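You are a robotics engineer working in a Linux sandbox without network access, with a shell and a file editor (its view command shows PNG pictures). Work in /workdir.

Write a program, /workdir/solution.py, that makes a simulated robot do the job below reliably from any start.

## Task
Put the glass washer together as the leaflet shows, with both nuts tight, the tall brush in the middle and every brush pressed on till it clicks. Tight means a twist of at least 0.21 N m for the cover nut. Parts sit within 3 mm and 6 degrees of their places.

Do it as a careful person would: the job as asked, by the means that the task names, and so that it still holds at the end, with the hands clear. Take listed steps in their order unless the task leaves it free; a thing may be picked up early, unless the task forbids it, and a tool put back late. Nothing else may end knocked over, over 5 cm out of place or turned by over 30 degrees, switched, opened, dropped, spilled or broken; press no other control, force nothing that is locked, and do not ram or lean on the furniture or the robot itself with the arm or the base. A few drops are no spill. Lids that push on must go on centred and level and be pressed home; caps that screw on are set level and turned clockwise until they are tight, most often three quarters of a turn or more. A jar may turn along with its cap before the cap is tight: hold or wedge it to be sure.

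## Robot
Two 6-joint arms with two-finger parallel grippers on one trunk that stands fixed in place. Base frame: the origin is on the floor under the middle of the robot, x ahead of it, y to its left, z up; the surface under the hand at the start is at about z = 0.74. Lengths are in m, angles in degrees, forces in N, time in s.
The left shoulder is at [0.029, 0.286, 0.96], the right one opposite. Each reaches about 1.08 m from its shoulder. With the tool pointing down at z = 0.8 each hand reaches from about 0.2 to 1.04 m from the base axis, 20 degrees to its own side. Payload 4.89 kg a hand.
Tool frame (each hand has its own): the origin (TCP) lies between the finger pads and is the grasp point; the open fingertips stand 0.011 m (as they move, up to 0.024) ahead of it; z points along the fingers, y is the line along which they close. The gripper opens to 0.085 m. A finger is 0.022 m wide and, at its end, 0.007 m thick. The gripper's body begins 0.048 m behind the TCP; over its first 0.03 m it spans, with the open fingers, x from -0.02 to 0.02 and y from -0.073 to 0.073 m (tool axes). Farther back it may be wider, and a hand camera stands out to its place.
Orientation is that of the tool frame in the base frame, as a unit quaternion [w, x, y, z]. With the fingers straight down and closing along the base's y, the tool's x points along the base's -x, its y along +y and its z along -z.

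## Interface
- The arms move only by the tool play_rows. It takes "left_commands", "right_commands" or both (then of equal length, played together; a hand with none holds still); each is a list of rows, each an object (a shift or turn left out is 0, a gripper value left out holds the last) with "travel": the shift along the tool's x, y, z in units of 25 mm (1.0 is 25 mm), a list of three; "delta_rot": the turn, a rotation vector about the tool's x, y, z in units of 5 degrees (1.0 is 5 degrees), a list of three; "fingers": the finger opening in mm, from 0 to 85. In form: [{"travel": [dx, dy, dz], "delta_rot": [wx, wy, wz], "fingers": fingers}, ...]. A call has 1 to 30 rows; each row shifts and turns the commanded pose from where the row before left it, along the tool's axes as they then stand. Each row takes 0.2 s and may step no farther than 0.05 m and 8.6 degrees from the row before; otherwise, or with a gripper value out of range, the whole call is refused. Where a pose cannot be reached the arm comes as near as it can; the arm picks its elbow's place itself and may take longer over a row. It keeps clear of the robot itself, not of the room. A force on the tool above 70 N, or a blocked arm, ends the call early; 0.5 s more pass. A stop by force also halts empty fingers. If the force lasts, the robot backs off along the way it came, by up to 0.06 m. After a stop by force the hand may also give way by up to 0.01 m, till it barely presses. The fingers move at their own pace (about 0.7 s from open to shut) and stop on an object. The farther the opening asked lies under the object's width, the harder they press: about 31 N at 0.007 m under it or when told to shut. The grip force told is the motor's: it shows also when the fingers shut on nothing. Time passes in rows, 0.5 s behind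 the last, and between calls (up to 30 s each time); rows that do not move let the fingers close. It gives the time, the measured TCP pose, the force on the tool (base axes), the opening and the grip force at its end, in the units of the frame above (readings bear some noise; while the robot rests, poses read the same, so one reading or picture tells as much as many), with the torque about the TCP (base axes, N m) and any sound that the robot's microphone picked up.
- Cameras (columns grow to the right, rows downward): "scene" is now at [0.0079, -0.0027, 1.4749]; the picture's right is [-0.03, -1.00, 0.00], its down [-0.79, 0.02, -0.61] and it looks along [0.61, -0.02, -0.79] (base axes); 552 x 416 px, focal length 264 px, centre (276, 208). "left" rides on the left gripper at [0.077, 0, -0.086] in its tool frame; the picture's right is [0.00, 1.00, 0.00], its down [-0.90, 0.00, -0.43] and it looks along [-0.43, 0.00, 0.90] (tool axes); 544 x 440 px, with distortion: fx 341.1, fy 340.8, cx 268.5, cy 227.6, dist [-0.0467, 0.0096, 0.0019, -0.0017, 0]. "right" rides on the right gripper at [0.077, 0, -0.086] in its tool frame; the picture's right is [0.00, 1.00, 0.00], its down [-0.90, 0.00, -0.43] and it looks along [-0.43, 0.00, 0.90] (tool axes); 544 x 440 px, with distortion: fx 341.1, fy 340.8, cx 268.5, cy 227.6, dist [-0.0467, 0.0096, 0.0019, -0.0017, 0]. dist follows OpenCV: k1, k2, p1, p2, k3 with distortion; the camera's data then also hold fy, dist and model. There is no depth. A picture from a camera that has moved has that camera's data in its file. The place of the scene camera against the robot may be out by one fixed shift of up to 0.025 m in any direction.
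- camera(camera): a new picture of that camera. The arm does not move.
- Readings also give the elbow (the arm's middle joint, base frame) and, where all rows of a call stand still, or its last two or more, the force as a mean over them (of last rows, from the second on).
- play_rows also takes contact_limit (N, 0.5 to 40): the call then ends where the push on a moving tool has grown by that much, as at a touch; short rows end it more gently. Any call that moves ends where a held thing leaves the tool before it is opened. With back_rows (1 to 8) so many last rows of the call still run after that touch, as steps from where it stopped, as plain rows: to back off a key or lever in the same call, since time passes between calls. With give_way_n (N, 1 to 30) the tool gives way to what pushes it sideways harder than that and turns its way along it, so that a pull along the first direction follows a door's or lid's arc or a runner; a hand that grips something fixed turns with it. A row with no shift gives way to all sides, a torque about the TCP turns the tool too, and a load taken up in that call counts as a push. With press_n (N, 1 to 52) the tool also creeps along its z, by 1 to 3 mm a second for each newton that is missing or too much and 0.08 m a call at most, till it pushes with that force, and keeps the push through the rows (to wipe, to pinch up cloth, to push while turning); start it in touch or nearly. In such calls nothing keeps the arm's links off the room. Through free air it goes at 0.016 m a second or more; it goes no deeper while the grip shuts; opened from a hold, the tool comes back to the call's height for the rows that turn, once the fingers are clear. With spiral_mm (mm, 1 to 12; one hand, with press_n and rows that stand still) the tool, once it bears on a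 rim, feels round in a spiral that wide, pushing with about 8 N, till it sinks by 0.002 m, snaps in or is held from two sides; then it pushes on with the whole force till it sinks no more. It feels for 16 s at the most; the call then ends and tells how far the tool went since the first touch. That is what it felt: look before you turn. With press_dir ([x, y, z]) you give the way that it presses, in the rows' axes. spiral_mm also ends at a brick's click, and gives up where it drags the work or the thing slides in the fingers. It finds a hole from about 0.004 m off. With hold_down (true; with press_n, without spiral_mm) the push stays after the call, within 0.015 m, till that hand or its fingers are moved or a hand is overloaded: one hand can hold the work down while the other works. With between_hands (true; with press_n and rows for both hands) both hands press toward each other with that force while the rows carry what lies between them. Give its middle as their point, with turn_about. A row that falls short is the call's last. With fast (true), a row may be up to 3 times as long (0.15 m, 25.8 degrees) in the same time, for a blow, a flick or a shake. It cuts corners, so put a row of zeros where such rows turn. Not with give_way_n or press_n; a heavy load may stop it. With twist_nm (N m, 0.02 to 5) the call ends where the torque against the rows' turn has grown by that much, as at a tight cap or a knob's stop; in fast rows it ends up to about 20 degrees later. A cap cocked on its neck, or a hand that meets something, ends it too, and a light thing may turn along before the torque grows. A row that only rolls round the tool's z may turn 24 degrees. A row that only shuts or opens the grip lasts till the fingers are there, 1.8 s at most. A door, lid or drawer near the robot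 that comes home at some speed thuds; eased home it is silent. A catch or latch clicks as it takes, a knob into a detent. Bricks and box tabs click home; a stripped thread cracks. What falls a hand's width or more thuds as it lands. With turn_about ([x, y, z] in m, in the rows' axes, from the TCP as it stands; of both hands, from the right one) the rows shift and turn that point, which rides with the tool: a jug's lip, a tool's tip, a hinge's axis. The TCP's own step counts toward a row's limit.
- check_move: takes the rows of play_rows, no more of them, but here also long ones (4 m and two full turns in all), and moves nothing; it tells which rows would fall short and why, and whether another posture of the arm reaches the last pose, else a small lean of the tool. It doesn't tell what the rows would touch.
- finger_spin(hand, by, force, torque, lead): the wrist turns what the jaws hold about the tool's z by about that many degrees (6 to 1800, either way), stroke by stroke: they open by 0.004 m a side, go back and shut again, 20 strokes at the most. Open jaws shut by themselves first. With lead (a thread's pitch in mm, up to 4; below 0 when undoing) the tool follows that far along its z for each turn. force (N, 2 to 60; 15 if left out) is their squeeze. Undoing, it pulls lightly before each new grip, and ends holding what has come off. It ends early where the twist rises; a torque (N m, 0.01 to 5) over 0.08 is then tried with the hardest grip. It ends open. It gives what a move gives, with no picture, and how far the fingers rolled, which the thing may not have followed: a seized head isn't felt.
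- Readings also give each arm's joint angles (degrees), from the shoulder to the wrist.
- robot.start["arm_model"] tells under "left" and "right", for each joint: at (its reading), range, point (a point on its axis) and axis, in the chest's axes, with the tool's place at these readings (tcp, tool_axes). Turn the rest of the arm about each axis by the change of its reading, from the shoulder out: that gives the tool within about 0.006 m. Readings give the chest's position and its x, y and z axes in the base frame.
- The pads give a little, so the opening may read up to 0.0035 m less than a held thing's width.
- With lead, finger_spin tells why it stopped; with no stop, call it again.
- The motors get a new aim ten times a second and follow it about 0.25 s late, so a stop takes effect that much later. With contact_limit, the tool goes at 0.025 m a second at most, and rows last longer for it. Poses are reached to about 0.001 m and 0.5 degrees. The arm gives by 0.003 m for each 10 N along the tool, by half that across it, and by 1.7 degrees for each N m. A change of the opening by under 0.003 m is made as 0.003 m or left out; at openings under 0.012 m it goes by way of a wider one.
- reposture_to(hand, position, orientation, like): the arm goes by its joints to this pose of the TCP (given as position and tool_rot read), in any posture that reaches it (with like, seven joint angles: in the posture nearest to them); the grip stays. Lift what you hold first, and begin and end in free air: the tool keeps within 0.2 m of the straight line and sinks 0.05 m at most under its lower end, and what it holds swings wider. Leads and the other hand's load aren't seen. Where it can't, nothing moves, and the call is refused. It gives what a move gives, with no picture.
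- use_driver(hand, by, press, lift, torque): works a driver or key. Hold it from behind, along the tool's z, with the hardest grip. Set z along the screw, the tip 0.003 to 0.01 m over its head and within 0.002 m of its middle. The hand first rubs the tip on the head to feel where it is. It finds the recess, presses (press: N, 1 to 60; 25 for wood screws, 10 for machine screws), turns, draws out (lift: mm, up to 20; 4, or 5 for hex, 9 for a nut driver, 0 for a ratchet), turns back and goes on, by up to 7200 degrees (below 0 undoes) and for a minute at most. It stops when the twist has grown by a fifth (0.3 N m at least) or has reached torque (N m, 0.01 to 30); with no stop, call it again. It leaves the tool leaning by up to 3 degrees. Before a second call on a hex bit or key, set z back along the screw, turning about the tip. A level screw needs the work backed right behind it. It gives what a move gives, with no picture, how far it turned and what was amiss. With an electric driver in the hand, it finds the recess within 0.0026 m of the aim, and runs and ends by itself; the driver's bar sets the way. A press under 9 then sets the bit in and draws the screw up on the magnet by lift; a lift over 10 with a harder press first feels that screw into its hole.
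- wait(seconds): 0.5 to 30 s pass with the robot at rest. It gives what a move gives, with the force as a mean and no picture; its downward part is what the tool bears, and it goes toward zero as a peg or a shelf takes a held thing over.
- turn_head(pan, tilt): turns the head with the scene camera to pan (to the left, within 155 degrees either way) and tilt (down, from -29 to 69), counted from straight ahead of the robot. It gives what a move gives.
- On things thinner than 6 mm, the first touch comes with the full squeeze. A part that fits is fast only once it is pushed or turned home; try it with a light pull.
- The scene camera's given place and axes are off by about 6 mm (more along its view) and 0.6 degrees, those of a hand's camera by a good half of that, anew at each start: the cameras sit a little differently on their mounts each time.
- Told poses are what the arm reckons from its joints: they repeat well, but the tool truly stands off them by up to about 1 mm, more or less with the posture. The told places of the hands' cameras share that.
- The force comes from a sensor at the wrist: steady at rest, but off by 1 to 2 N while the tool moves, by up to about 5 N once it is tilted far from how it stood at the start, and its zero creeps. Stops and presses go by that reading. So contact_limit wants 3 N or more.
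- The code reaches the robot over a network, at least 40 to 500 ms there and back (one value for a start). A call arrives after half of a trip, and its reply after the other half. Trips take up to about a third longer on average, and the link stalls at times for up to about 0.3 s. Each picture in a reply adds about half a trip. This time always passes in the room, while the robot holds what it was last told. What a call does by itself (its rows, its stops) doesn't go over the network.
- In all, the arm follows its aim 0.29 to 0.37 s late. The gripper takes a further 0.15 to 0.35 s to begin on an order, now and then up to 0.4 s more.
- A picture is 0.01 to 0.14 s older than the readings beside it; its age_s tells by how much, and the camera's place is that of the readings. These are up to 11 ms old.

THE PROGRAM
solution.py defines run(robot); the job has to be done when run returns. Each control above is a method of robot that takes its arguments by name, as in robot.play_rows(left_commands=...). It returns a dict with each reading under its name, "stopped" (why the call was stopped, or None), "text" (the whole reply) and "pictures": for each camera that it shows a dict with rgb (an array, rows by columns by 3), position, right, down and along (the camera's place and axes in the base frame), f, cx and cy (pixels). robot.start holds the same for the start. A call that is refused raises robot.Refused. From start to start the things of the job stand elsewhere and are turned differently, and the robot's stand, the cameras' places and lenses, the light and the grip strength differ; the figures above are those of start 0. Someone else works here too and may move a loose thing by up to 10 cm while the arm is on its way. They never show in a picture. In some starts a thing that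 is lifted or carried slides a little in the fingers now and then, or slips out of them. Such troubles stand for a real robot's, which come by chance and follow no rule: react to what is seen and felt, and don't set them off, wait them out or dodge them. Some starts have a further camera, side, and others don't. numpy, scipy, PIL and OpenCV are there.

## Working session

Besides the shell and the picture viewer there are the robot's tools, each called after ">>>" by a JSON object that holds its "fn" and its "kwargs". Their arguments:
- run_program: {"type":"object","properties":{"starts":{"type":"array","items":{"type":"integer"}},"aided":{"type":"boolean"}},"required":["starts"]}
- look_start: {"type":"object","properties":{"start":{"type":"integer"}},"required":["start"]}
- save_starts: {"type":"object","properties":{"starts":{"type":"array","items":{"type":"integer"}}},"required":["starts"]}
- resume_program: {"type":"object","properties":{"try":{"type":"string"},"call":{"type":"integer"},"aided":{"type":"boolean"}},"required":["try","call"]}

Start 0 reads:
clock: 0.0
left_position: [0.6316, 0.1509, 0.9897]
left_tool_rot: [0.0, 0.0, 1.0, 0.0]
left_force: [0.0, 0.0, 0.0]
left_wrist_torque: [0.0, 0.0, 0.0]
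left_finger_gap: 0.0852
left_grasp_force: 0.1
left_joint angles: [13.0, 20.2, 0.0, 88.7, 108.9, 90.0, 13.0]
left_elbow: [0.201, 0.3798, 1.3589]
right_position: [0.6356, -0.3863, 1.0427]
right_tool_rot: [0.001, 0.0, 1.0, 0.001]
right_force: [0.0, 0.0, 0.0]
right_wrist_torque: [0.0, 0.0, 0.0]
right_finger_gap: 0.0852
right_grasp_force: 0.2
right_joint angles: [-10.1, 10.8, 0.0, 93.0, 103.8, 89.9, -10.1]
right_elbow: [0.1391, -0.4268, 1.3779]
chest position: [0.0001, 0.0001, 0.96]
chest axes: [[1.0, 0.0, 0.0], [0.0, 1.0, 0.0], [0.0, 0.0, 1.0]]
head pan, tilt: [-1.6, 52.2]
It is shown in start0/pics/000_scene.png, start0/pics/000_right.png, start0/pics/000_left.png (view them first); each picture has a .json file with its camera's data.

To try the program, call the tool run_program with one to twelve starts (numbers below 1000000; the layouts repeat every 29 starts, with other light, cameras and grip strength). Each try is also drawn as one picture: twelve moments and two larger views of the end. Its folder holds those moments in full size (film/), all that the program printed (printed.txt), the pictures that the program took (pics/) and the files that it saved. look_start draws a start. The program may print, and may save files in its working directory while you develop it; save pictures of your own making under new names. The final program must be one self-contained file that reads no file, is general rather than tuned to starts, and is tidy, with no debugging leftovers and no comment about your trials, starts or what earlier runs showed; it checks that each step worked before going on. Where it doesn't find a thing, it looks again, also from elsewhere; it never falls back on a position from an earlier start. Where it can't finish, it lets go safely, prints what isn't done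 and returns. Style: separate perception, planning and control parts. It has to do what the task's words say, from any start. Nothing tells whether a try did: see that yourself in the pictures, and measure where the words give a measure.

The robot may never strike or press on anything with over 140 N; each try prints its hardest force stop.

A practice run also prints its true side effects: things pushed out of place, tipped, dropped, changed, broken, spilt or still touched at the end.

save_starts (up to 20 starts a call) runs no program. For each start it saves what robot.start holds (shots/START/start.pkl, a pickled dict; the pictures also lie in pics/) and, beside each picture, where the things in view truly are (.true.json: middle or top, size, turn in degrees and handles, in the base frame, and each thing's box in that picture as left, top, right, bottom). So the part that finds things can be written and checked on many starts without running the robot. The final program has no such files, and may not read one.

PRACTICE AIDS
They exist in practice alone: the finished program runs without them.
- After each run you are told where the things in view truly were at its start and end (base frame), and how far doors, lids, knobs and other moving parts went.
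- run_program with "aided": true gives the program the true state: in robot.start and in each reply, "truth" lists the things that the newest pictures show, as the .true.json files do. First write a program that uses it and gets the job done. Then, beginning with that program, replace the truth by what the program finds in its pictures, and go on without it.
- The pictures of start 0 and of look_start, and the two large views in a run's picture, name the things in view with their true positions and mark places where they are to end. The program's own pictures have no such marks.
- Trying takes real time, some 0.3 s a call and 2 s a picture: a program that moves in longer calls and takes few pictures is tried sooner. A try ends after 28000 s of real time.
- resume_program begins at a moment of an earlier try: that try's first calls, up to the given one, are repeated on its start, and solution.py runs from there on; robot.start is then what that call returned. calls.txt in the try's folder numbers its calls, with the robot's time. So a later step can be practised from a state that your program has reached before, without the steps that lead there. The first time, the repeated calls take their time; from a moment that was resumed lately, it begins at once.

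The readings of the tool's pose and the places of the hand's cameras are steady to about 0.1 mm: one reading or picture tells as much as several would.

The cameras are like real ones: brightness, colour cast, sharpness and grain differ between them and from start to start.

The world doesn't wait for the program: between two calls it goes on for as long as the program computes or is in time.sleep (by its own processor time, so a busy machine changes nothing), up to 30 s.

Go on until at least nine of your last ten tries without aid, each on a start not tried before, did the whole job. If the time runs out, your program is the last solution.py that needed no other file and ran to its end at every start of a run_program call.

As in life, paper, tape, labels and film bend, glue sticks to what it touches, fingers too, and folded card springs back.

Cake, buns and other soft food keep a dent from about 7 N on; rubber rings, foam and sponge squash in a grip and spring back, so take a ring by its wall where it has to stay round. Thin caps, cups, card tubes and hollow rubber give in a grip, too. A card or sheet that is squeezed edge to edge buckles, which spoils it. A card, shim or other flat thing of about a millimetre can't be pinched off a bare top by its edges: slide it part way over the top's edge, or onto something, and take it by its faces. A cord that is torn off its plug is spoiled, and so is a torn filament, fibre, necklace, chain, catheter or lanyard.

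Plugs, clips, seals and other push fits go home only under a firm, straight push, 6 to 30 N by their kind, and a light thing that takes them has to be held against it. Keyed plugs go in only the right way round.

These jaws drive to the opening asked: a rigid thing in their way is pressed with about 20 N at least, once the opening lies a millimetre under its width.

```bash
cd /workdir; ls -laR . | head -60; nproc; free -g; python3 -V
```

```text
.:
total 16
drwxr-xr-x  4 agent agent 4096 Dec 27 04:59 .
drwxr-xr-x 22 root  root  4096 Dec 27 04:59 ..
drwxr-xr-x  2 agent agent 4096 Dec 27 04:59 pics
drwxr-xr-x  3 agent agent 4096 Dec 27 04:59 start0

./pics:
total 8
drwxr-xr-x 2 agent agent 4096 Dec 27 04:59 .
drwxr-xr-x 4 agent agent 4096 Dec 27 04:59 ..

./start0:
total 12
drwxr-xr-x 3 agent agent 4096 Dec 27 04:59 .
drwxr-xr-x 4 agent agent 4096 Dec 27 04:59 ..
drwxr-xr-x 2 agent agent 4096 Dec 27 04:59 pics

./start0/pics:
total 956
drwxr-xr-x 2 agent agent   4096 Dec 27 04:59 .
drwxr-xr-x 3 agent agent   4096 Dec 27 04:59 ..
-rw-r--r-- 1 agent agent    275 Jan  1  1970 000_left.json
-rw-r--r-- 1 agent agent 292786 Jan  1  1970 000_left.png
-rw-r--r-- 1 agent agent    274 Jan  1  1970 000_right.json
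-rw-r--r-- 1 agent agent 321640 Jan  1  1970 000_right.png
-rw-r--r-- 1 agent agent    197 Jan  1  1970 000_scene.json
-rw-r--r-- 1 agent agent 338124 Jan  1  1970 000_scene.png
2
               total        used        free      shared  buff/cache   available
Mem:               3           0           3           0           0           3
Swap:              0           0           0
Python 3.13.15
```

View /workdir/start0/pics/000_scene.png

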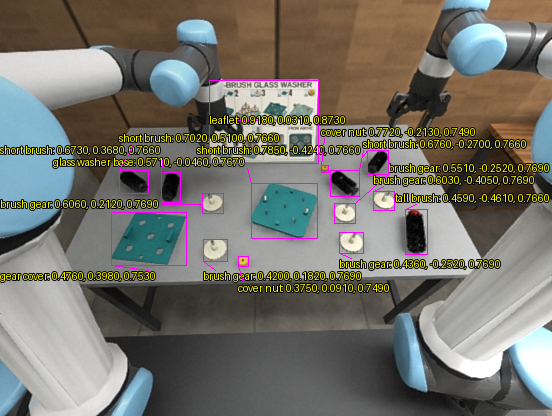

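View /workdir/start0/pics/000_right.png

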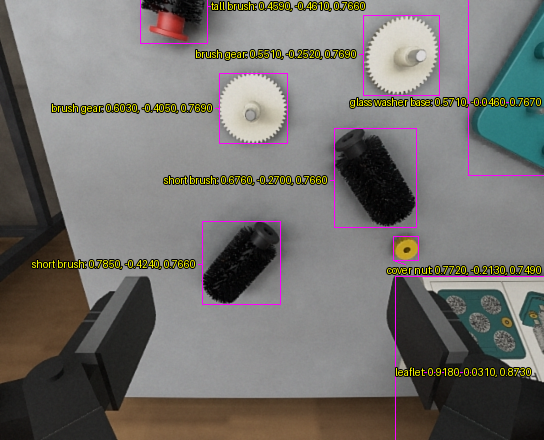

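View /workdir/start0/pics/000_left.png

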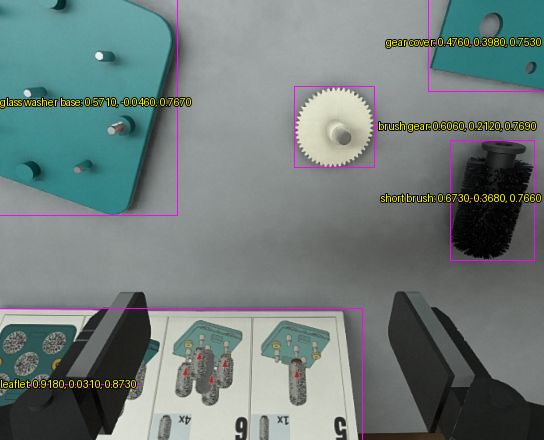

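>>> {"fn": "save_starts", "kwargs": {"starts": [0,1,2,3,4,5,6,7,8,9,10,11,12,13,14,15,16,17,18,19]}}

```text
shots/0: start.pkl, pics/000_scene.true.json, pics/000_right.true.json, pics/000_left.true.json
shots/1: start.pkl, pics/000_scene.true.json, pics/000_right.true.json, pics/000_left.true.json, pics/000_side.true.json
shots/2: start.pkl, pics/000_scene.true.json, pics/000_right.true.json, pics/000_left.true.json, pics/000_side.true.json
shots/3: start.pkl, pics/000_scene.true.json, pics/000_right.true.json, pics/000_left.true.json
shots/4: start.pkl, pics/000_scene.true.json, pics/000_right.true.json, pics/000_left.true.json, pics/000_side.true.json
shots/5: start.pkl, pics/000_scene.true.json, pics/000_right.true.json, pics/000_left.true.json, pics/000_side.true.json
shots/6: start.pkl, pics/000_scene.true.json, pics/000_right.true.json, pics/000_left.true.json, pics/000_side.true.json
shots/7: start.pkl, pics/000_scene.true.json, pics/000_right.true.json, pics/000_left.true.json, pics/000_side.true.json
shots/8: start.pkl, pics/000_scene.true.json, pics/000_right.true.json, pics/000_left.true.json
shots/9: start.pkl, pics/000_scene.true.json, pics/000_right.true.json, pics/000_left.true.json
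shots/10: start.pkl, pics/000_scene.true.json, pics/000_right.true.json, pics/000_left.true.json, pics/000_side.true.json
shots/11: start.pkl, pics/000_scene.true.json, pics/000_right.true.json, pics/000_left.true.json, pics/000_side.true.json
shots/12: start.pkl, pics/000_scene.true.json, pics/000_right.true.json, pics/000_left.true.json, pics/000_side.true.json
shots/13: start.pkl, pics/000_scene.true.json, pics/000_right.true.json, pics/000_left.true.json, pics/000_side.true.json
shots/14: start.pkl, pics/000_scene.true.json, pics/000_right.true.json, pics/000_left.true.json, pics/000_side.true.json
shots/15: start.pkl, pics/000_scene.true.json, pics/000_right.true.json, pics/000_left.true.json
shots/16: start.pkl, pics/000_scene.true.json, pics/000_right.true.json, pics/000_left.true.json, pics/000_side.true.json
shots/17: start.pkl, pics/000_scene.true.json, pics/000_right.true.json, pics/000_left.true.json, pics/000_side.true.json
shots/18: start.pkl, pics/000_scene.true.json, pics/000_right.true.json, pics/000_left.true.json, pics/000_side.true.json
shots/19: start.pkl, pics/000_scene.true.json, pics/000_right.true.json, pics/000_left.true.json, pics/000_side.true.json
```

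```bash
cd /workdir; cat start0/pics/*.json; pip list 2>/dev/null
```

```text
{"position": [0.5549, 0.1502, 1.0762], "right": [-0.0017, 1.0, -0.0003], "down": [0.9023, 0.0017, 0.4311], "along": [0.4311, 0.0004, -0.9023], "f": 341.1, "cx": 268.5, "cy": 227.6, "fy": 340.8, "dist": [-0.0467, 0.0096, 0.0019, -0.0017, 0], "model": "radial", "age_s": 0.034}{"position": [0.5579, -0.3864, 1.1282], "right": [-0.0019, 1.0, 0.0015], "down": [0.9016, 0.0011, 0.4326], "along": [0.4326, 0.0022, -0.9016], "f": 341.1, "cx": 268.5, "cy": 227.6, "fy": 340.8, "dist": [-0.0467, 0.0096, 0.0019, -0.0017, 0], "model": "radial", "age_s": 0.04}{"position": [0.0079, -0.0027, 1.4749], "right": [-0.0279, -0.9996, 0.0], "down": [-0.7897, 0.022, -0.6132], "along": [0.6129, -0.0171, -0.79], "f": 263.5, "cx": 276.0, "cy": 208.0, "age_s": 0.036}
```

```bash
cd /workdir; ls shots/0 shots/0/pics shots/1/pics; cat shots/0/pics/000_scene.true.json; python3 -c "
import pickle
d=pickle.load(open('shots/1/start.pkl','rb'))
for k,v in d.items():
    if k=='pictures':
        for c,p in v.items(): print(c,{a:(b if a!='rgb' else b.shape) for a,b in p.items()})
    else: print(k,repr(v))
"; python3 -c "
import numpy,scipy,cv2,PIL;print(numpy.__version__,scipy.__version__,cv2.__version__,PIL.__version__)"; python3 -c "import matplotlib"; which gcc
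```

```text
shots/0:
pics
start.pkl

shots/0/pics:
000_left.json
000_left.png
000_left.true.json
000_right.json
000_right.png
000_right.true.json
000_scene.json
000_scene.png
000_scene.true.json

shots/1/pics:
000_left.json
000_left.png
000_left.true.json
000_right.json
000_right.png
000_right.true.json
000_scene.json
000_scene.png
000_scene.true.json
000_side.json
000_side.png
000_side.true.json
{"time_s": 0.0, "things": [{"name": "glass washer base", "centre": [0.571, -0.046, 0.767], "size": [0.19, 0.19, 0.053], "yaw": -113.0, "tilt": 0, "foot_top_z": [0.74, 0.793], "box": [251, 183, 317, 238]}, {"name": "brush gear", "centre": [0.606, 0.212, 0.769], "size": [0.069, 0.069, 0.058], "yaw": 31.0, "tilt": 0, "foot_top_z": [0.74, 0.798], "box": [202, 193, 223, 213]}, {"name": "brush gear", "centre": [0.42, 0.182, 0.769], "size": [0.069, 0.069, 0.058], "yaw": 33.0, "tilt": 0, "foot_top_z": [0.74, 0.798], "box": [203, 239, 227, 261]}, {"name": "brush gear", "centre": [0.603, -0.405, 0.769], "size": [0.069, 0.069, 0.058], "yaw": 18.0, "tilt": 0, "foot_top_z": [0.74, 0.798], "box": [373, 191, 394, 210]}, {"name": "brush gear", "centre": [0.436, -0.252, 0.769], "size": [0.069, 0.069, 0.058], "yaw": 178.0, "tilt": 0, "foot_top_z": [0.74, 0.798], "box": [339, 232, 363, 253]}, {"name": "brush gear", "centre": [0.551, -0.252, 0.769], "size": [0.069, 0.069, 0.058], "yaw": -56.0, "tilt": 0, "foot_top_z": [0.74, 0.798], "box": [334, 203, 355, 223]}, {"name": "gear cover", "centre": [0.476, 0.398, 0.753], "size": [0.18, 0.18, 0.026], "yaw": 172.0, "tilt": 0, "foot_top_z": [0.74, 0.766], "box": [111, 212, 186, 265]}, {"name": "tall brush", "centre": [0.459, -0.461, 0.766], "size": [0.052, 0.052, 0.155], "yaw": 164.0, "tilt": 90, "foot_top_z": [0.74, 0.792], "box": [405, 209, 427, 254]},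 {"name": "short brush", "centre": [0.785, -0.424, 0.766], "size": [0.052, 0.052, 0.115], "yaw": -38.0, "tilt": 90, "foot_top_z": [0.74, 0.792], "box": [367, 150, 388, 174]}, {"name": "short brush", "centre": [0.676, -0.27, 0.766], "size": [0.052, 0.052, 0.115], "yaw": 37.0, "tilt": 90, "foot_top_z": [0.74, 0.792], "box": [330, 170, 359, 196]}, {"name": "short brush", "centre": [0.673, 0.368, 0.766], "size": [0.052, 0.052, 0.115], "yaw": 2.0, "tilt": 90, "foot_top_z": [0.74, 0.792], "box": [161, 172, 180, 202]}, {"name": "short brush", "centre": [0.702, 0.51, 0.766], "size": [0.052, 0.052, 0.115], "yaw": 52.0, "tilt": 90, "foot_top_z": [0.74, 0.792], "box": [119, 170, 148, 193]}, {"name": "cover nut", "centre": [0.375, 0.091, 0.749], "size": [0.029, 0.029, 0.017], "yaw": 6.0, "tilt": 0, "foot_top_z": [0.74, 0.757], "box": [238, 256, 248, 266]}, {"name": "cover nut", "centre": [0.772, -0.213, 0.749], "size": [0.029, 0.029, 0.017], "yaw": 178.0, "tilt": 0, "foot_top_z": [0.74, 0.757], "box": [321, 165, 328, 172]}, {"name": "leaflet", "centre": [0.918, 0.031, 0.873], "size": [0.42, 0.193, 0.265], "yaw": -90.0, "tilt": 0, "foot_top_z": [0.74, 1.005], "box": [209, 80, 318, 163]}]}stopped None
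text 'clock: 0.0\nleft_position: [0.5535, 0.0886, 1.0657]\nleft_tool_rot: [0.0, -0.001, 1.0, 0.0]\nleft_force: [0.0, 0.0, 0.0]\nleft_wrist_torque: [0.0, 0.0, 0.0]\nleft_finger_gap: 0.0851\nleft_grasp_force: 0.1\nleft_joint angles: [20.9, 12.6, 0.0, 87.2, 99.8, 90.0, 20.9]\nleft_elbow: [0.1442, 0.3799, 1.3749]\nright_position: [0.6244, -0.4463, 1.0715]\nright_tool_rot: [0.001, -0.001, 1.0, 0.0]\nright_force: [0.0, 0.0, 0.0]\nright_wrist_torque: [0.0, 0.0, 0.0]\nright_finger_gap: 0.0851\nright_grasp_force: 0.1\nright_joint angles: [-16.4, 8.4, 0.0, 91.5, 99.9, 90.0, -16.5]\nright_elbow: [0.122, -0.4311, 1.3801]\nchest position: [-0.0, 0.0, 0.96]\nchest axes: [[1.0, 0.0004, 0.0], [-0.0004, 1.0, 0.0], [0.0, 0.0, 1.0]]\nhead pan, tilt: [-5.0, 53.8]'
clock 0.0
left_position [0.5535, 0.0886, 1.0657]
left_tool_rot [0.0, -0.001, 1.0, 0.0]
left_force [0.0, 0.0, 0.0]
left_wrist_torque [0.0, 0.0, 0.0]
left_finger_gap 0.0851
left_grasp_force 0.1
left_joint angles [20.9, 12.6, 0.0, 87.2, 99.8, 90.0, 20.9]
left_elbow [0.1442, 0.3799, 1.3749]
right_position [0.6244, -0.4463, 1.0715]
right_tool_rot [0.001, -0.001, 1.0, 0.0]
right_force [0.0, 0.0, 0.0]
right_wrist_torque [0.0, 0.0, 0.0]
right_finger_gap 0.0851
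right_grasp_force 0.1
right_joint angles [-16.4, 8.4, 0.0, 91.5, 99.9, 90.0, -16.5]
right_elbow [0.122, -0.4311, 1.3801]
chest position [-0.0, 0.0, 0.96]
chest axes [[1.0, 0.0004, 0.0], [-0.0004, 1.0, 0.0], [0.0, 0.0, 1.0]]
head pan, tilt [-5.0, 53.8]
scene {'position': array([ 0.0052, -0.008 ,  1.4723]), 'right': array([-0.0874, -0.9962,  0.    ]), 'down': array([-0.8035,  0.0705, -0.5911]), 'along': array([ 0.5888, -0.0517, -0.8066]), 'f': 251.8, 'cx': 276.0, 'cy': 208.0, 'age_s': 0.128, 'rgb': (416, 552, 3)}
right {'position': array([ 0.5468, -0.4469,  1.1573]), 'right': array([-1.8e-03,  1.0e+00,  8.0e-04]), 'down': array([0.9025, 0.0013, 0.4307]), 'along': array([ 0.4307,  0.0015, -0.9025]), 'f': 341.1, 'cx': 268.5, 'cy': 227.6, 'fy': 340.8, 'dist': array([-0.0467,  0.0096,  0.0019, -0.0017,  0.    ]), 'model': 'radial', 'age_s': 0.107, 'rgb': (440, 544, 3)}
left {'position': array([0.4768, 0.0883, 1.1522]), 'right': array([-2.3e-03,  1.0e+00,  4.0e-04]), 'down': array([0.9032, 0.0018, 0.4291]), 'along': array([ 0.4291,  0.0013, -0.9032]), 'f': 341.1, 'cx': 268.5, 'cy': 227.6, 'fy': 340.8, 'dist': array([-0.0467,  0.0096,  0.0019, -0.0017,  0.    ]), 'model': 'radial', 'age_s': 0.129, 'rgb': (440, 544, 3)}
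side {'position': array([-1.6847, -7.733 ,  2.312 ]), 'right': array([0.8406, 0.5416, 0.    ]), 'down': array([ 0.2421, -0.3758, -0.8945]), 'along': array([-0.4845,  0.7519, -0.447 ]), 'f': 159.3, 'cx': 225.5, 'cy': 168.9, 'fy': 158.7, 'dist': array([-0.0808,  0.0292, -0.0004, -0.0008,  0.    ]), 'model': 'radial', 'age_s': 0.13, 'rgb': (352, 464, 3)}
arm_model {'left': {'at': [20.86, 12.63, 0.0, 87.21, 99.82, 89.98, 20.9], 'range': [[-170.0, 170.0], [-95.0, 112.0], [0.0, 0.0], [2.0, 164.0], [-66.0, 273.0], [-170.0, 170.0], [-175.0, 175.0]], 'point': [[0.06, 0.42, 0.0], [0.0109, 0.291, 0.0], [0.0109, 0.291, 0.0], [0.1443, 0.3804, 0.4147], [0.5053, 0.2428, 0.3478], [0.46, 0.1242, 0.3478], [0.5534, 0.0885, 0.2477]], 'axis': [[0.0, 0.0, -1.0], [0.3561, 0.9344, 0.0], [0.0, 0.0, 0.0], [0.3561, 0.9344, 0.0], [-0.3561, -0.9344, 0.0], [0.9344, -0.3561, -0.0003], [0.0004, 0.0002, 1.0]], 'slides': [False, False, False, False, False, False, False], 'tcp': [0.5534, 0.0885, 0.1057], 'tool_axes': [[-1.0, -0.0008, 0.0004], [-0.0008, 1.0, -0.0002], [-0.0004, -0.0002, -1.0]]}, 'right': {'at': [-16.44, 8.38, 0.0, 91.47, 99.94, 89.97, -16.49], 'range': [[-170.0, 170.0], [-95.0, 112.0], [0.0, 0.0], [2.0, 164.0], [-66.0, 273.0], [-170.0, 170.0], [-175.0, 175.0]], 'point': [[0.06, -0.42, 0.0], [0.0991, -0.2876, 0.0], [0.0991, -0.2876, 0.0], [0.1214, -0.4308, 0.4205], [0.4918, -0.5402, 0.3534], [0.5278, -0.4184, 0.3534], [0.6238, -0.4467, 0.2536]], 'axis': [[0.0, 0.0, 1.0], [0.2831, 0.9591, 0.0], [0.0, 0.0, 0.0], [0.2831, 0.9591, 0.0], [-0.2831, -0.9591, 0.0], [-0.9591, 0.2831, -0.0016], [0.0017, 0.0, -1.0]], 'slides': [False, False, False, False, False, False, False], 'tcp': [0.6241, -0.4467, 0.1115], 'tool_axes': [[-1.0, -0.0008, -0.0017], [-0.0008, 1.0, 0.0], [0.0017, 0.0, -1.0]]}}
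2.3.5 1.16.1 4.12.0 12.3.0Traceback (most recent call last):
  File "<string>", line 1, in <module>
    import matplotlib
ModuleNotFoundError: No module named 'matplotlib'
which: no gcc in (/usr/local/sbin:/usr/local/bin:/usr/sbin:/usr/bin:/sbin:/bin)
```

```bash
cd /workdir; python3 -c "
import pickle, numpy as np, cv2
ims=[]
for s in range(20):
    d=pickle.load(open(f'shots/{s}/start.pkl','rb'))
    im=d['pictures']['scene']['rgb']
    print(s, im.shape, d['pictures']['scene']['f'], d['left_position'], d['right_position'], d['head pan, tilt'], list(d['pictures']))
    ims.append(im[:, :, ::-1])
for k in range(0,20,6):
    g=ims[k:k+6]
    while len(g)<6: g.append(np.zeros_like(ims[0]))
    cv2.imwrite(f'/tmp/sheet{k}.png', np.vstack([np.hstack(g[:3]),np.hstack(g[3:])]))
cv2.imwrite('/tmp/s0.png', cv2.resize(ims[0][60:300,60:480],None,fx=3.5,fy=3.5,interpolation=cv2.INTER_CUBIC))
"
```

```text
0 (416, 552, 3) 263.5 [0.6316, 0.1509, 0.9897] [0.6356, -0.3863, 1.0427] [-1.6, 52.2] ['scene', 'right', 'left']
1 (416, 552, 3) 251.8 [0.5535, 0.0886, 1.0657] [0.6244, -0.4463, 1.0715] [-5.0, 53.8] ['scene', 'right', 'left', 'side']Traceback (most recent call last):
  File "<string>", line 7, in <module>
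    print(s, im.shape, d['pictures']['scene']['f'], d['left_position'], d['right_position'], d['head pan, tilt'], list(d['pictures']))
                                                                                             ~^^^^^^^^^^^^^^^^^^
KeyError: 'head pan, tilt'
```

View /tmp/s0.png

```text
The path /tmp/s0.png does not exist. Please provide a valid path.
```

View /tmp/sheet0.png

```text
The path /tmp/sheet0.png does not exist. Please provide a valid path.
```

View /tmp/sheet6.png

```text
The path /tmp/sheet6.png does not exist. Please provide a valid path.
```

```bash
cd /workdir; python3 -c "
import pickle, numpy as np, cv2
ims=[]
for s in range(20):
    d=pickle.load(open(f'shots/{s}/start.pkl','rb'))
    im=d['pictures']['scene']['rgb']
    print(s, im.shape, d['pictures']['scene']['f'], d['left_position'], d['right_position'], d.get('head pan, tilt'), list(d['pictures']), d['pictures']['scene']['position'], d['pictures']['left']['f'])
    if s==2: print(d['text'], d.keys())
    ims.append(cv2.resize(im[:, :, ::-1],(552,416)))
for k in range(0,20,6):
    g=ims[k:k+6]
    while len(g)<6: g.append(np.zeros_like(ims[0]))
    cv2.imwrite(f'/tmp/sheet{k}.png', np.vstack([np.hstack(g[:3]),np.hstack(g[3:])]))
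cv2.imwrite('/tmp/s0.png', cv2.resize(ims[0][60:300,60:480],None,fx=3.5,fy=3.5,interpolation=cv2.INTER_CUBIC))
"
```

```text
0 (416, 552, 3) 263.5 [0.6316, 0.1509, 0.9897] [0.6356, -0.3863, 1.0427] [-1.6, 52.2] ['scene', 'right', 'left'] [ 0.0079 -0.0027  1.4749] 341.1
1 (416, 552, 3) 251.8 [0.5535, 0.0886, 1.0657] [0.6244, -0.4463, 1.0715] [-5.0, 53.8] ['scene', 'right', 'left', 'side'] [ 0.0052 -0.008   1.4723] 341.1
2 (416, 552, 3) 200.3 [0.6819, 0.2753, 0.9914] [0.5653, -0.2615, 1.0185] None ['scene', 'right', 'left', 'side'] [-1.4015 -7.7856  2.2158] 341.1
clock: 0.0
left_position: [0.6819, 0.2753, 0.9914]
left_tool_rot: [0.0, 0.0, 1.0, 0.0]
left_force: [0.0, 0.0, 0.0]
left_wrist_torque: [0.0, 0.0, 0.0]
left_finger_gap: 0.0853
left_grasp_force: 0.0
left_joint angles: [1.0, 21.0, 0.0, 87.4, 108.3, 90.0, 1.0]
left_elbow: [0.212, 0.41, 1.357]
right_position: [0.5653, -0.2615, 1.0185]
right_tool_rot: [0.0, 0.001, 1.0, 0.0]
right_force: [0.0, 0.0, 0.0]
right_wrist_torque: [0.0, 0.0, 0.0]
right_finger_gap: 0.0853
right_grasp_force: 0.1
right_joint angles: [2.8, 5.4, 0.0, 102.8, 108.2, 90.0, 2.8]
right_elbow: [0.0999, -0.411, 1.383]
chest position: [-0.0001, 0.0, 0.96]
chest axes: [[1.0, 0.0, 0.0], [0.0, 1.0, 0.0], [0.0, 0.0, 1.0]] dict_keys(['stopped', 'text', 'clock', 'left_position', 'left_tool_rot', 'left_force', 'left_wrist_torque', 'left_finger_gap', 'left_grasp_force', 'left_joint angles', 'left_elbow', 'right_position', 'right_tool_rot', 'right_force', 'right_wrist_torque', 'right_finger_gap', 'right_grasp_force', 'right_joint angles', 'right_elbow', 'chest position', 'chest axes', 'pictures', 'arm_model'])
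3 (416, 552, 3) 284.4 [0.6634, 0.3251, 1.0715] [0.5194, -0.2098, 1.0608] [3.5, 53.1] ['scene', 'right', 'left'] [0.0064 0.0056 1.4733] 341.1
4 (416, 552, 3) 248.6 [0.558, 0.0558, 1.0212] [0.5914, -0.4284, 1.0652] [-9.3, 55.4] ['scene', 'right', 'left', 'side'] [ 0.0021 -0.0145  1.4698] 341.1
5 (416, 552, 3) 184.5 [0.6763, 0.201, 1.0064] [0.6408, -0.4907, 1.0717] None ['scene', 'right', 'left', 'side'] [ 0.6618 -7.3091  2.127 ] 341.1
6 (416, 552, 3) 189.7 [0.579, 0.26, 1.0475] [0.6278, -0.3349, 1.0388] None ['scene', 'right', 'left', 'side'] [-1.2364 -7.8064  1.7906] 341.1
7 (416, 552, 3) 195.6 [0.5261, 0.1937, 1.0515] [0.5963, -0.2999, 1.0711] None ['scene', 'right', 'left', 'side'] [ 1.107  -6.7396  2.3378] 341.1
8 (416, 552, 3) 268.2 [0.5404, 0.1497, 1.0685] [0.6216, -0.3653, 1.0312] [-4.0, 51.2] ['scene', 'right', 'left'] [ 0.009  -0.0066  1.4766] 341.1
9 (416, 552, 3) 210.3 [0.5717, 0.2256, 1.0587] [0.6915, -0.3083, 1.0009] [5.3, 58.4] ['scene', 'right', 'left'] [-0.0017  0.0078  1.4652] 341.1
10 (416, 552, 3) 259.6 [0.5464, 0.1257, 1.0159] [0.6804, -0.3825, 1.0262] None ['scene', 'right', 'left', 'side'] [-2.5188 -7.8335  1.8912] 341.1
11 (416, 552, 3) 206.6 [0.5521, 0.1027, 1.0681] [0.5842, -0.3545, 1.0546] [-2.4, 55.6] ['scene', 'right', 'left', 'side'] [ 0.0028 -0.0038  1.4693] 341.1
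12 (416, 552, 3) 260.1 [0.5967, 0.0754, 0.9936] [0.5834, -0.4321, 1.0503] [-13.7, 56.9] ['scene', 'right', 'left', 'side'] [-0.0016 -0.0206  1.4674] 341.1
13 (416, 552, 3) 186.1 [0.5504, 0.1078, 1.0386] [0.6067, -0.3401, 1.0921] None ['scene', 'right', 'left', 'side'] [-1.3157 -7.9263  1.6416] 341.1
14 (416, 552, 3) 189.4 [0.6634, 0.321, 1.0007] [0.573, -0.2597, 1.0714] None ['scene', 'right', 'left', 'side'] [-1.6515 -7.7807  1.7012] 341.1
15 (416, 552, 3) 246.9 [0.5398, 0.1508, 0.9842] [0.6928, -0.3502, 1.001] [4.0, 57.6] ['scene', 'right', 'left'] [-4.0000e-04  6.0000e-03  1.4663e+00] 341.1
16 (416, 552, 3) 239.6 [0.6305, 0.2398, 1.0424] [0.6248, -0.4119, 1.0148] None ['scene', 'right', 'left', 'side'] [-3.7537 -7.1744  2.2466] 341.1
17 (416, 552, 3) 250.5 [0.5557, 0.3002, 0.999] [0.6334, -0.1954, 1.0565] [8.6, 53.2] ['scene', 'right', 'left', 'side'] [0.0054 0.0139 1.4732] 341.1
18 (416, 552, 3) 178.0 [0.5565, 0.0703, 1.0614] [0.5445, -0.3425, 1.0523] None ['scene', 'right', 'left', 'side'] [-1.5654 -7.8371  2.2998] 341.1
19 (416, 552, 3) 184.2 [0.6515, 0.2012, 0.9941] [0.669, -0.307, 1.0838] None ['scene', 'right', 'left', 'side'] [-1.5194 -7.7927  1.9871] 341.1
```

View /tmp/s0.png

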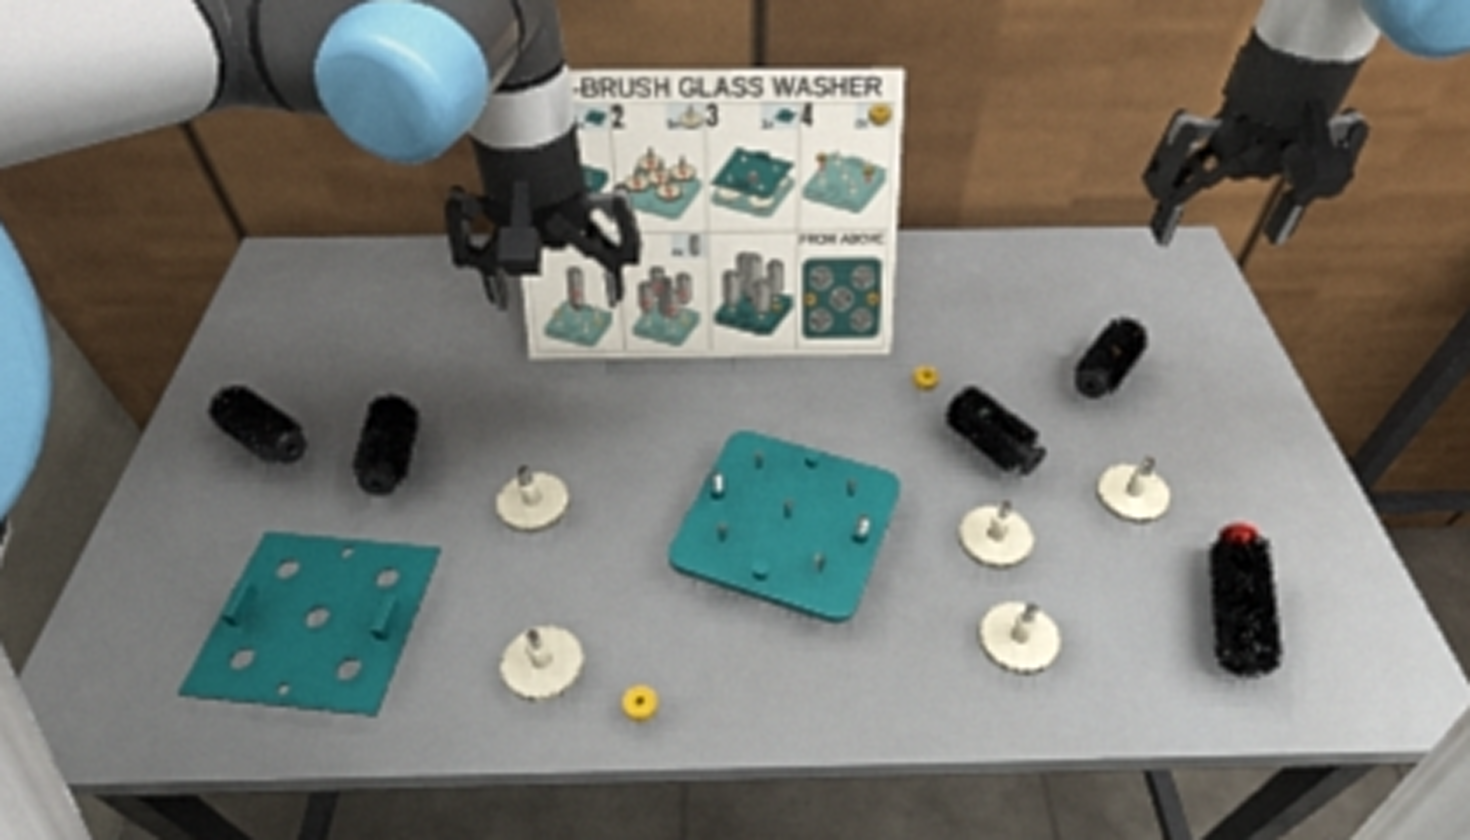

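View /tmp/sheet0.png

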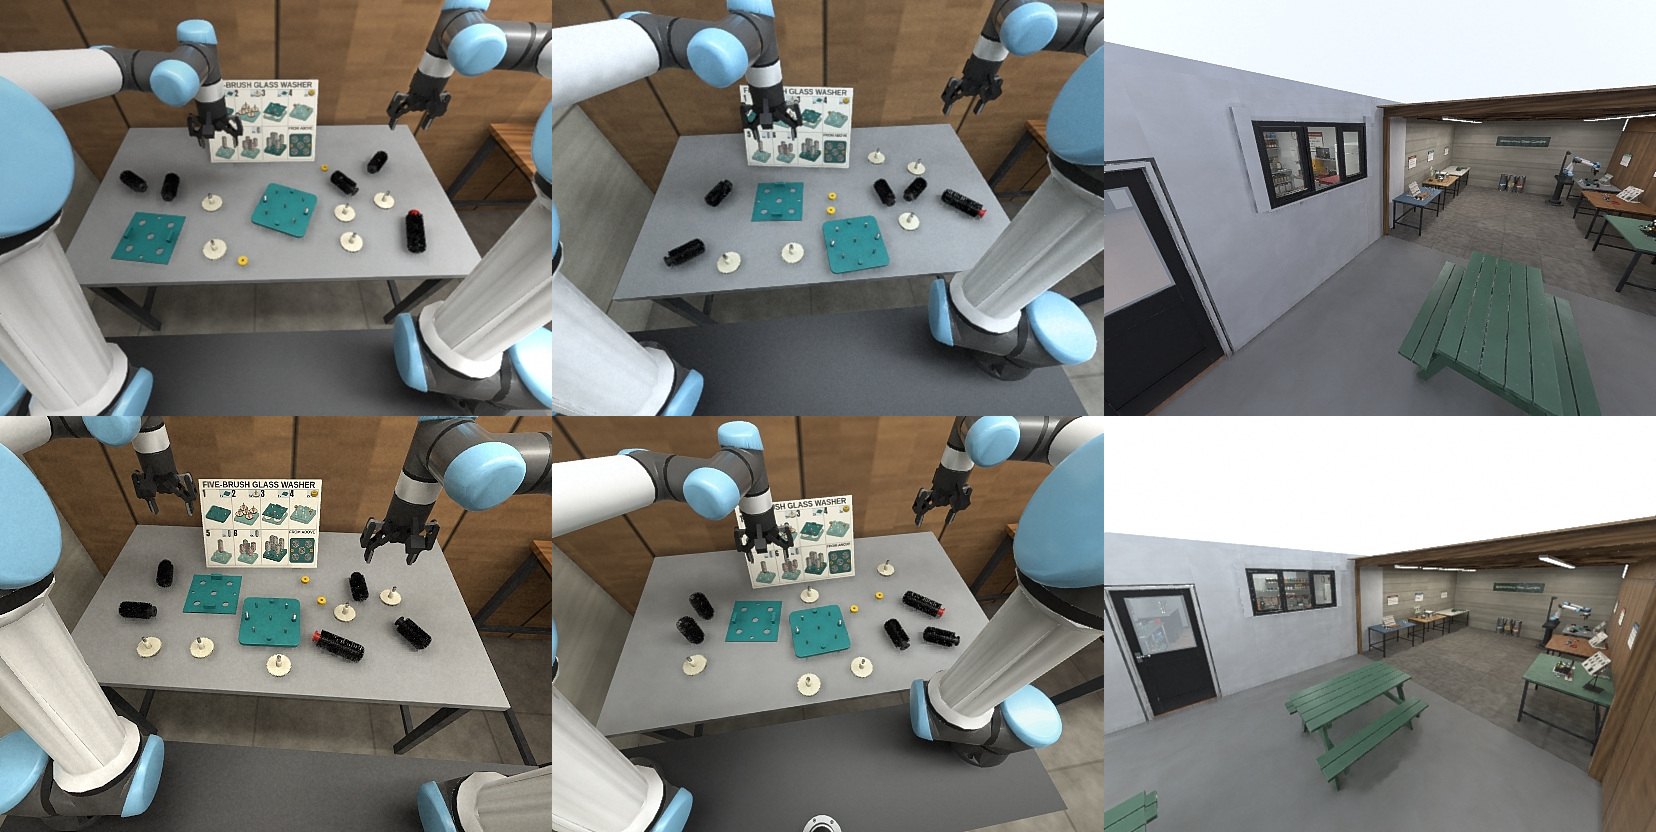

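View /tmp/sheet6.png

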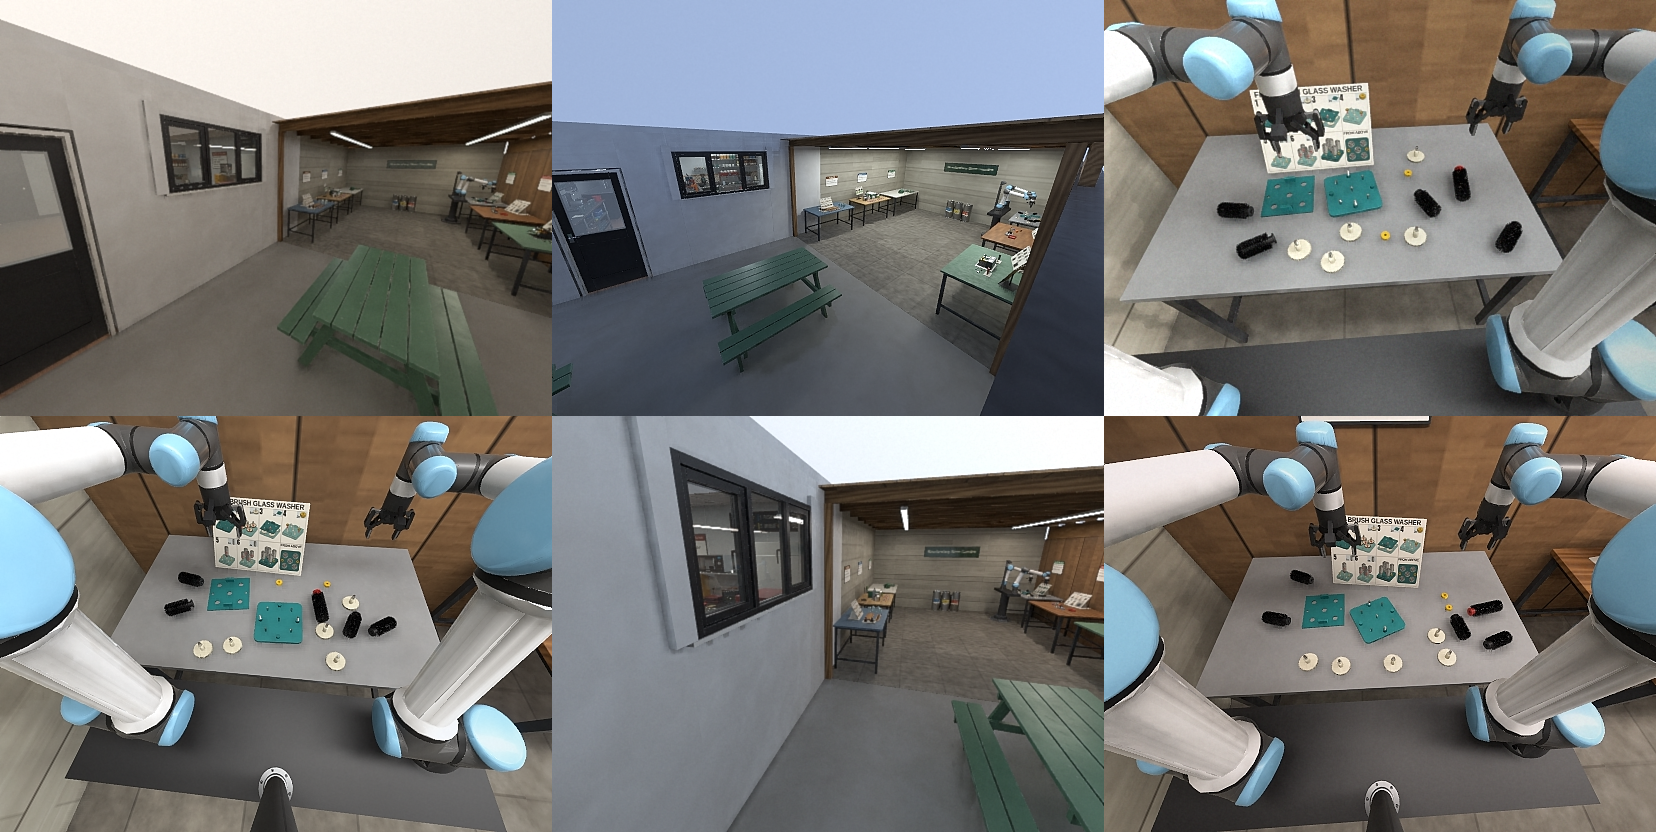

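>>> {"fn": "save_starts", "kwargs": {"starts": [20,21,22,23,24,25,26,27,28,29,30,31,32,33,34,35,36,37,38,39]}}

```text
shots/20: start.pkl, pics/000_scene.true.json, pics/000_right.true.json, pics/000_left.true.json, pics/000_side.true.json
shots/21: start.pkl, pics/000_scene.true.json, pics/000_right.true.json, pics/000_left.true.json, pics/000_side.true.json
shots/22: start.pkl, pics/000_scene.true.json, pics/000_right.true.json, pics/000_left.true.json, pics/000_side.true.json
shots/23: start.pkl, pics/000_scene.true.json, pics/000_right.true.json, pics/000_left.true.json, pics/000_side.true.json
shots/24: start.pkl, pics/000_scene.true.json, pics/000_right.true.json, pics/000_left.true.json, pics/000_side.true.json
shots/25: start.pkl, pics/000_scene.true.json, pics/000_right.true.json, pics/000_left.true.json
shots/26: start.pkl, pics/000_scene.true.json, pics/000_right.true.json, pics/000_left.true.json, pics/000_side.true.json
shots/27: start.pkl, pics/000_scene.true.json, pics/000_right.true.json, pics/000_left.true.json, pics/000_side.true.json
shots/28: start.pkl, pics/000_scene.true.json, pics/000_right.true.json, pics/000_left.true.json, pics/000_side.true.json
shots/29: start.pkl, pics/000_scene.true.json, pics/000_right.true.json, pics/000_left.true.json, pics/000_side.true.json
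shots/30: start.pkl, pics/000_scene.true.json, pics/000_right.true.json, pics/000_left.true.json
shots/31: start.pkl, pics/000_scene.true.json, pics/000_right.true.json, pics/000_left.true.json
shots/32: start.pkl, pics/000_scene.true.json, pics/000_right.true.json, pics/000_left.true.json, pics/000_side.true.json
shots/33: start.pkl, pics/000_scene.true.json, pics/000_right.true.json, pics/000_left.true.json
shots/34: start.pkl, pics/000_scene.true.json, pics/000_right.true.json, pics/000_left.true.json
shots/35: start.pkl, pics/000_scene.true.json, pics/000_right.true.json, pics/000_left.true.json, pics/000_side.true.json
shots/36: start.pkl, pics/000_scene.true.json, pics/000_right.true.json, pics/000_left.true.json, pics/000_side.true.json
shots/37: start.pkl, pics/000_scene.true.json, pics/000_right.true.json, pics/000_left.true.json, pics/000_side.true.json
shots/38: start.pkl, pics/000_scene.true.json, pics/000_right.true.json, pics/000_left.true.json, pics/000_side.true.json
shots/39: start.pkl, pics/000_scene.true.json, pics/000_right.true.json, pics/000_left.true.json, pics/000_side.true.json
```

```bash
cd /workdir; python3 -c "
import json,glob,pickle
import numpy as np
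from collections import defaultdict
R=defaultdict(list)
for s in range(40):
    things={}
    for f in glob.glob(f'shots/{s}/pics/*.true.json'):
        for t in json.load(open(f))['things']:
            things[(t['name'],tuple(t['centre']))]=t
    print(s,len(things),[(t['centre'][:2],t['yaw'],t['foot_top_z'][0]) for t in things.values() if t['name'] in('glass washer base','gear cover','leaflet')])
    for t in things.values(): R[t['name']].append(t['centre']+t['size']+[t['yaw'],t['tilt']])
np.set_printoptions(suppress=True,precision=3,linewidth=150)
for k,v in R.items():
    v=np.array(v); print(k,len(v),v.min(0),v.max(0))
"
```

```text
0 15 [([0.571, -0.046], -113.0, 0.74), ([0.476, 0.398], 172.0, 0.74), ([0.918, 0.031], -90.0, 0.74)]
1 15 [([0.389, -0.126], 95.0, 0.74), ([0.595, 0.129], 87.0, 0.74), ([0.865, 0.042], -97.0, 0.74)]
2 13 [([0.571, -0.006], -91.0, 0.74), ([0.664, 0.229], -81.0, 0.74), ([0.903, 0.091], -90.0, 0.74)]
3 15 [([0.561, 0.066], -89.0, 0.74), ([0.678, 0.277], -89.0, 0.74), ([0.917, 0.126], -87.0, 0.74)]
4 15 [([0.47, -0.068], -86.0, 0.74), ([0.554, 0.156], -9.0, 0.74), ([0.812, -0.042], -88.0, 0.74)]
5 11 [([0.56, -0.098], -89.0, 0.74), ([0.67, 0.125], -87.0, 0.74), ([0.943, -0.039], -88.0, 0.74)]
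6 12 [([0.46, 0.05], -90.0, 0.74), ([0.579, 0.26], 175.0, 0.74), ([0.819, 0.017], -86.0, 0.74)]
7 14 [([0.527, 0.032], 102.0, 0.74), ([0.678, 0.276], -93.0, 0.74)]
8 15 [([0.666, 0.042], 10.0, 0.74), ([0.679, 0.274], -87.0, 0.74), ([0.905, 0.169], -88.0, 0.74)]
9 15 [([0.446, 0.037], -88.0, 0.74), ([0.582, 0.273], -82.0, 0.74), ([0.825, 0.161], -93.0, 0.74)]
10 10 [([0.447, -0.075], -97.0, 0.74), ([0.533, 0.196], -91.0, 0.74), ([0.824, 0.029], -84.0, 0.74)]
11 15 [([0.515, -0.013], -156.0, 0.74), ([0.582, 0.221], -88.0, 0.74), ([0.817, -0.027], -97.0, 0.74)]
12 15 [([0.538, -0.161], 7.0, 0.74), ([0.479, 0.061], -88.0, 0.74), ([0.821, 0.001], -98.0, 0.74)]
13 13 [([0.623, -0.053], -96.0, 0.74), ([0.62, 0.176], -92.0, 0.74), ([0.848, 0.042], -88.0, 0.74)]
14 15 [([0.488, 0.054], 86.0, 0.74), ([0.726, 0.267], -96.0, 0.74), ([0.954, 0.096], -89.0, 0.74)]
15 15 [([0.46, 0.0], -90.0, 0.74), ([0.567, 0.223], -94.0, 0.74), ([0.789, 0.166], -89.0, 0.74)]
16 12 [([0.603, 0.0], -6.0, 0.74), ([0.67, 0.225], -87.0, 0.74), ([0.901, 0.129], -86.0, 0.74)]
17 15 [([0.443, 0.225], 104.0, 0.74), ([0.67, 0.275], -87.0, 0.74), ([0.922, 0.101], -87.0, 0.74)]
18 11 [([0.46, -0.1], -90.0, 0.74), ([0.547, 0.113], -86.0, 0.74), ([0.82, -0.057], -81.0, 0.74)]
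19 10 [([0.416, -0.065], -79.0, 0.74), ([0.538, 0.211], -100.0, 0.74), ([0.826, 0.082], -87.0, 0.74)]
20 15 [([0.453, 0.042], -16.0, 0.74), ([0.591, 0.284], -173.0, 0.74), ([0.818, 0.114], -86.0, 0.74)]
21 15 [([0.398, 0.151], 80.0, 0.74), ([0.625, 0.266], -91.0, 0.74), ([0.835, 0.074], -91.0, 0.74)]
22 12 [([0.477, 0.056], 174.0, 0.74), ([0.62, 0.275], -87.0, 0.74), ([0.843, 0.12], -89.0, 0.74)]
23 13 [([0.567, 0.059], -93.0, 0.74), ([0.627, 0.32], -92.0, 0.74), ([0.91, 0.176], -86.0, 0.74)]
24 15 [([0.49, 0.048], -92.0, 0.74), ([0.608, 0.265], -95.0, 0.74), ([0.856, 0.114], -96.0, 0.74)]
25 15 [([0.419, 0.017], 90.0, 0.74), ([0.62, 0.275], -87.0, 0.74), ([0.873, 0.042], -90.0, 0.74)]
26 14 [([0.534, -0.007], -13.0, 0.74), ([0.766, 0.206], -85.0, 0.74)]
27 15 [([0.465, 0.064], -93.0, 0.74), ([0.57, 0.275], -87.0, 0.74), ([0.814, 0.055], -93.0, 0.74)]
28 12 [([0.447, -0.1], -86.0, 0.74), ([0.517, 0.148], 0.0, 0.74), ([0.817, 0.015], -91.0, 0.74)]
29 15 [([0.571, -0.046], -113.0, 0.74), ([0.475, 0.398], 172.0, 0.74), ([0.918, 0.031], -90.0, 0.74)]
30 15 [([0.389, -0.126], 95.0, 0.74), ([0.595, 0.129], 87.0, 0.74), ([0.865, 0.042], -97.0, 0.74)]
31 15 [([0.571, -0.006], -91.0, 0.74), ([0.664, 0.229], -81.0, 0.74), ([0.903, 0.091], -90.0, 0.74)]
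32 15 [([0.561, 0.066], -89.0, 0.74), ([0.678, 0.277], -89.0, 0.74), ([0.917, 0.126], -87.0, 0.74)]
33 15 [([0.47, -0.068], -86.0, 0.74), ([0.554, 0.156], -8.0, 0.74), ([0.812, -0.041], -88.0, 0.74)]
34 14 [([0.56, -0.098], -89.0, 0.74), ([0.67, 0.125], -87.0, 0.74)]
35 12 [([0.46, 0.05], -90.0, 0.74), ([0.579, 0.26], 175.0, 0.74), ([0.819, 0.017], -86.0, 0.74)]
36 12 [([0.527, 0.032], 102.0, 0.74), ([0.678, 0.275], -93.0, 0.74), ([0.939, 0.048], -89.0, 0.74)]
37 15 [([0.666, 0.042], 10.0, 0.74), ([0.679, 0.274], -87.0, 0.74), ([0.905, 0.169], -88.0, 0.74)]
38 11 [([0.446, 0.037], -88.0, 0.74), ([0.582, 0.273], -82.0, 0.74), ([0.825, 0.161], -93.0, 0.74)]
39 15 [([0.447, -0.075], -97.0, 0.74), ([0.533, 0.196], -91.0, 0.74), ([0.824, 0.029], -84.0, 0.74)]
glass washer base 40 [   0.389   -0.161    0.767    0.19     0.19     0.053 -156.       0.   ] [  0.666   0.225   0.767   0.19    0.19    0.053 174.      0.   ]
brush gear 166 [   0.278   -0.587    0.769    0.069    0.069    0.058 -178.       0.   ] [  0.904   0.487   0.769   0.069   0.069   0.058 180.      0.   ]
gear cover 40 [   0.475    0.061    0.753    0.18     0.18     0.026 -173.       0.   ] [  0.766   0.398   0.753   0.18    0.18    0.026 175.      0.   ]
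tall brush 40 [   0.336   -0.629    0.766    0.052    0.052    0.155 -172.       0.   ] [  0.837  -0.107   0.818   0.052   0.052   0.155 172.     90.   ]
short brush 149 [   0.329   -0.554    0.766    0.052    0.052    0.115 -176.       0.   ] [  0.857   0.556   0.798   0.052   0.052   0.115 176.     90.   ]
cover nut 79 [   0.319   -0.436    0.749    0.029    0.029    0.017 -180.       0.   ] [  0.857   0.098   0.749   0.029   0.029   0.017 179.      0.   ]
leaflet 37 [  0.789  -0.057   0.873   0.42    0.193   0.265 -98.      0.   ] [  0.954   0.176   0.873   0.42    0.193   0.265 -81.      0.   ]
```

>>> {"fn": "look_start", "kwargs": {"start": 3}}

```text
clock: 0.0
left_position: [0.6634, 0.3251, 1.0715]
left_tool_rot: [0.0, 0.0, 1.0, 0.0]
left_force: [0.0, 0.0, 0.0]
left_wrist_torque: [0.0, 0.0, 0.0]
left_finger_gap: 0.0853
left_grasp_force: 0.1
left_joint angles: [-3.7, 14.8, 0.0, 83.7, 98.4, 90.0, -3.8]
left_elbow: [0.169, 0.42, 1.371]
right_position: [0.5194, -0.2098, 1.0608]
right_tool_rot: [0.0, 0.0, 1.0, 0.0]
right_force: [0.0, 0.0, 0.0]
right_wrist_torque: [0.0, 0.0, 0.0]
right_finger_gap: 0.0853
right_grasp_force: 0.1
right_joint angles: [9.2, 0.5, 0.0, 101.6, 102.1, 90.0, 9.2]
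right_elbow: [0.0631, -0.4122, 1.3851]
chest position: [0.0001, -0.0, 0.9601]
chest axes: [[1.0, 0.0, 0.0], [0.0, 1.0, 0.0], [0.0, 0.0, 1.0]]
head pan, tilt: [3.5, 53.1]
pictures: runs/003_start3/pics/000_scene.png, runs/003_start3/pics/000_right.png, runs/003_start3/pics/000_left.png
```

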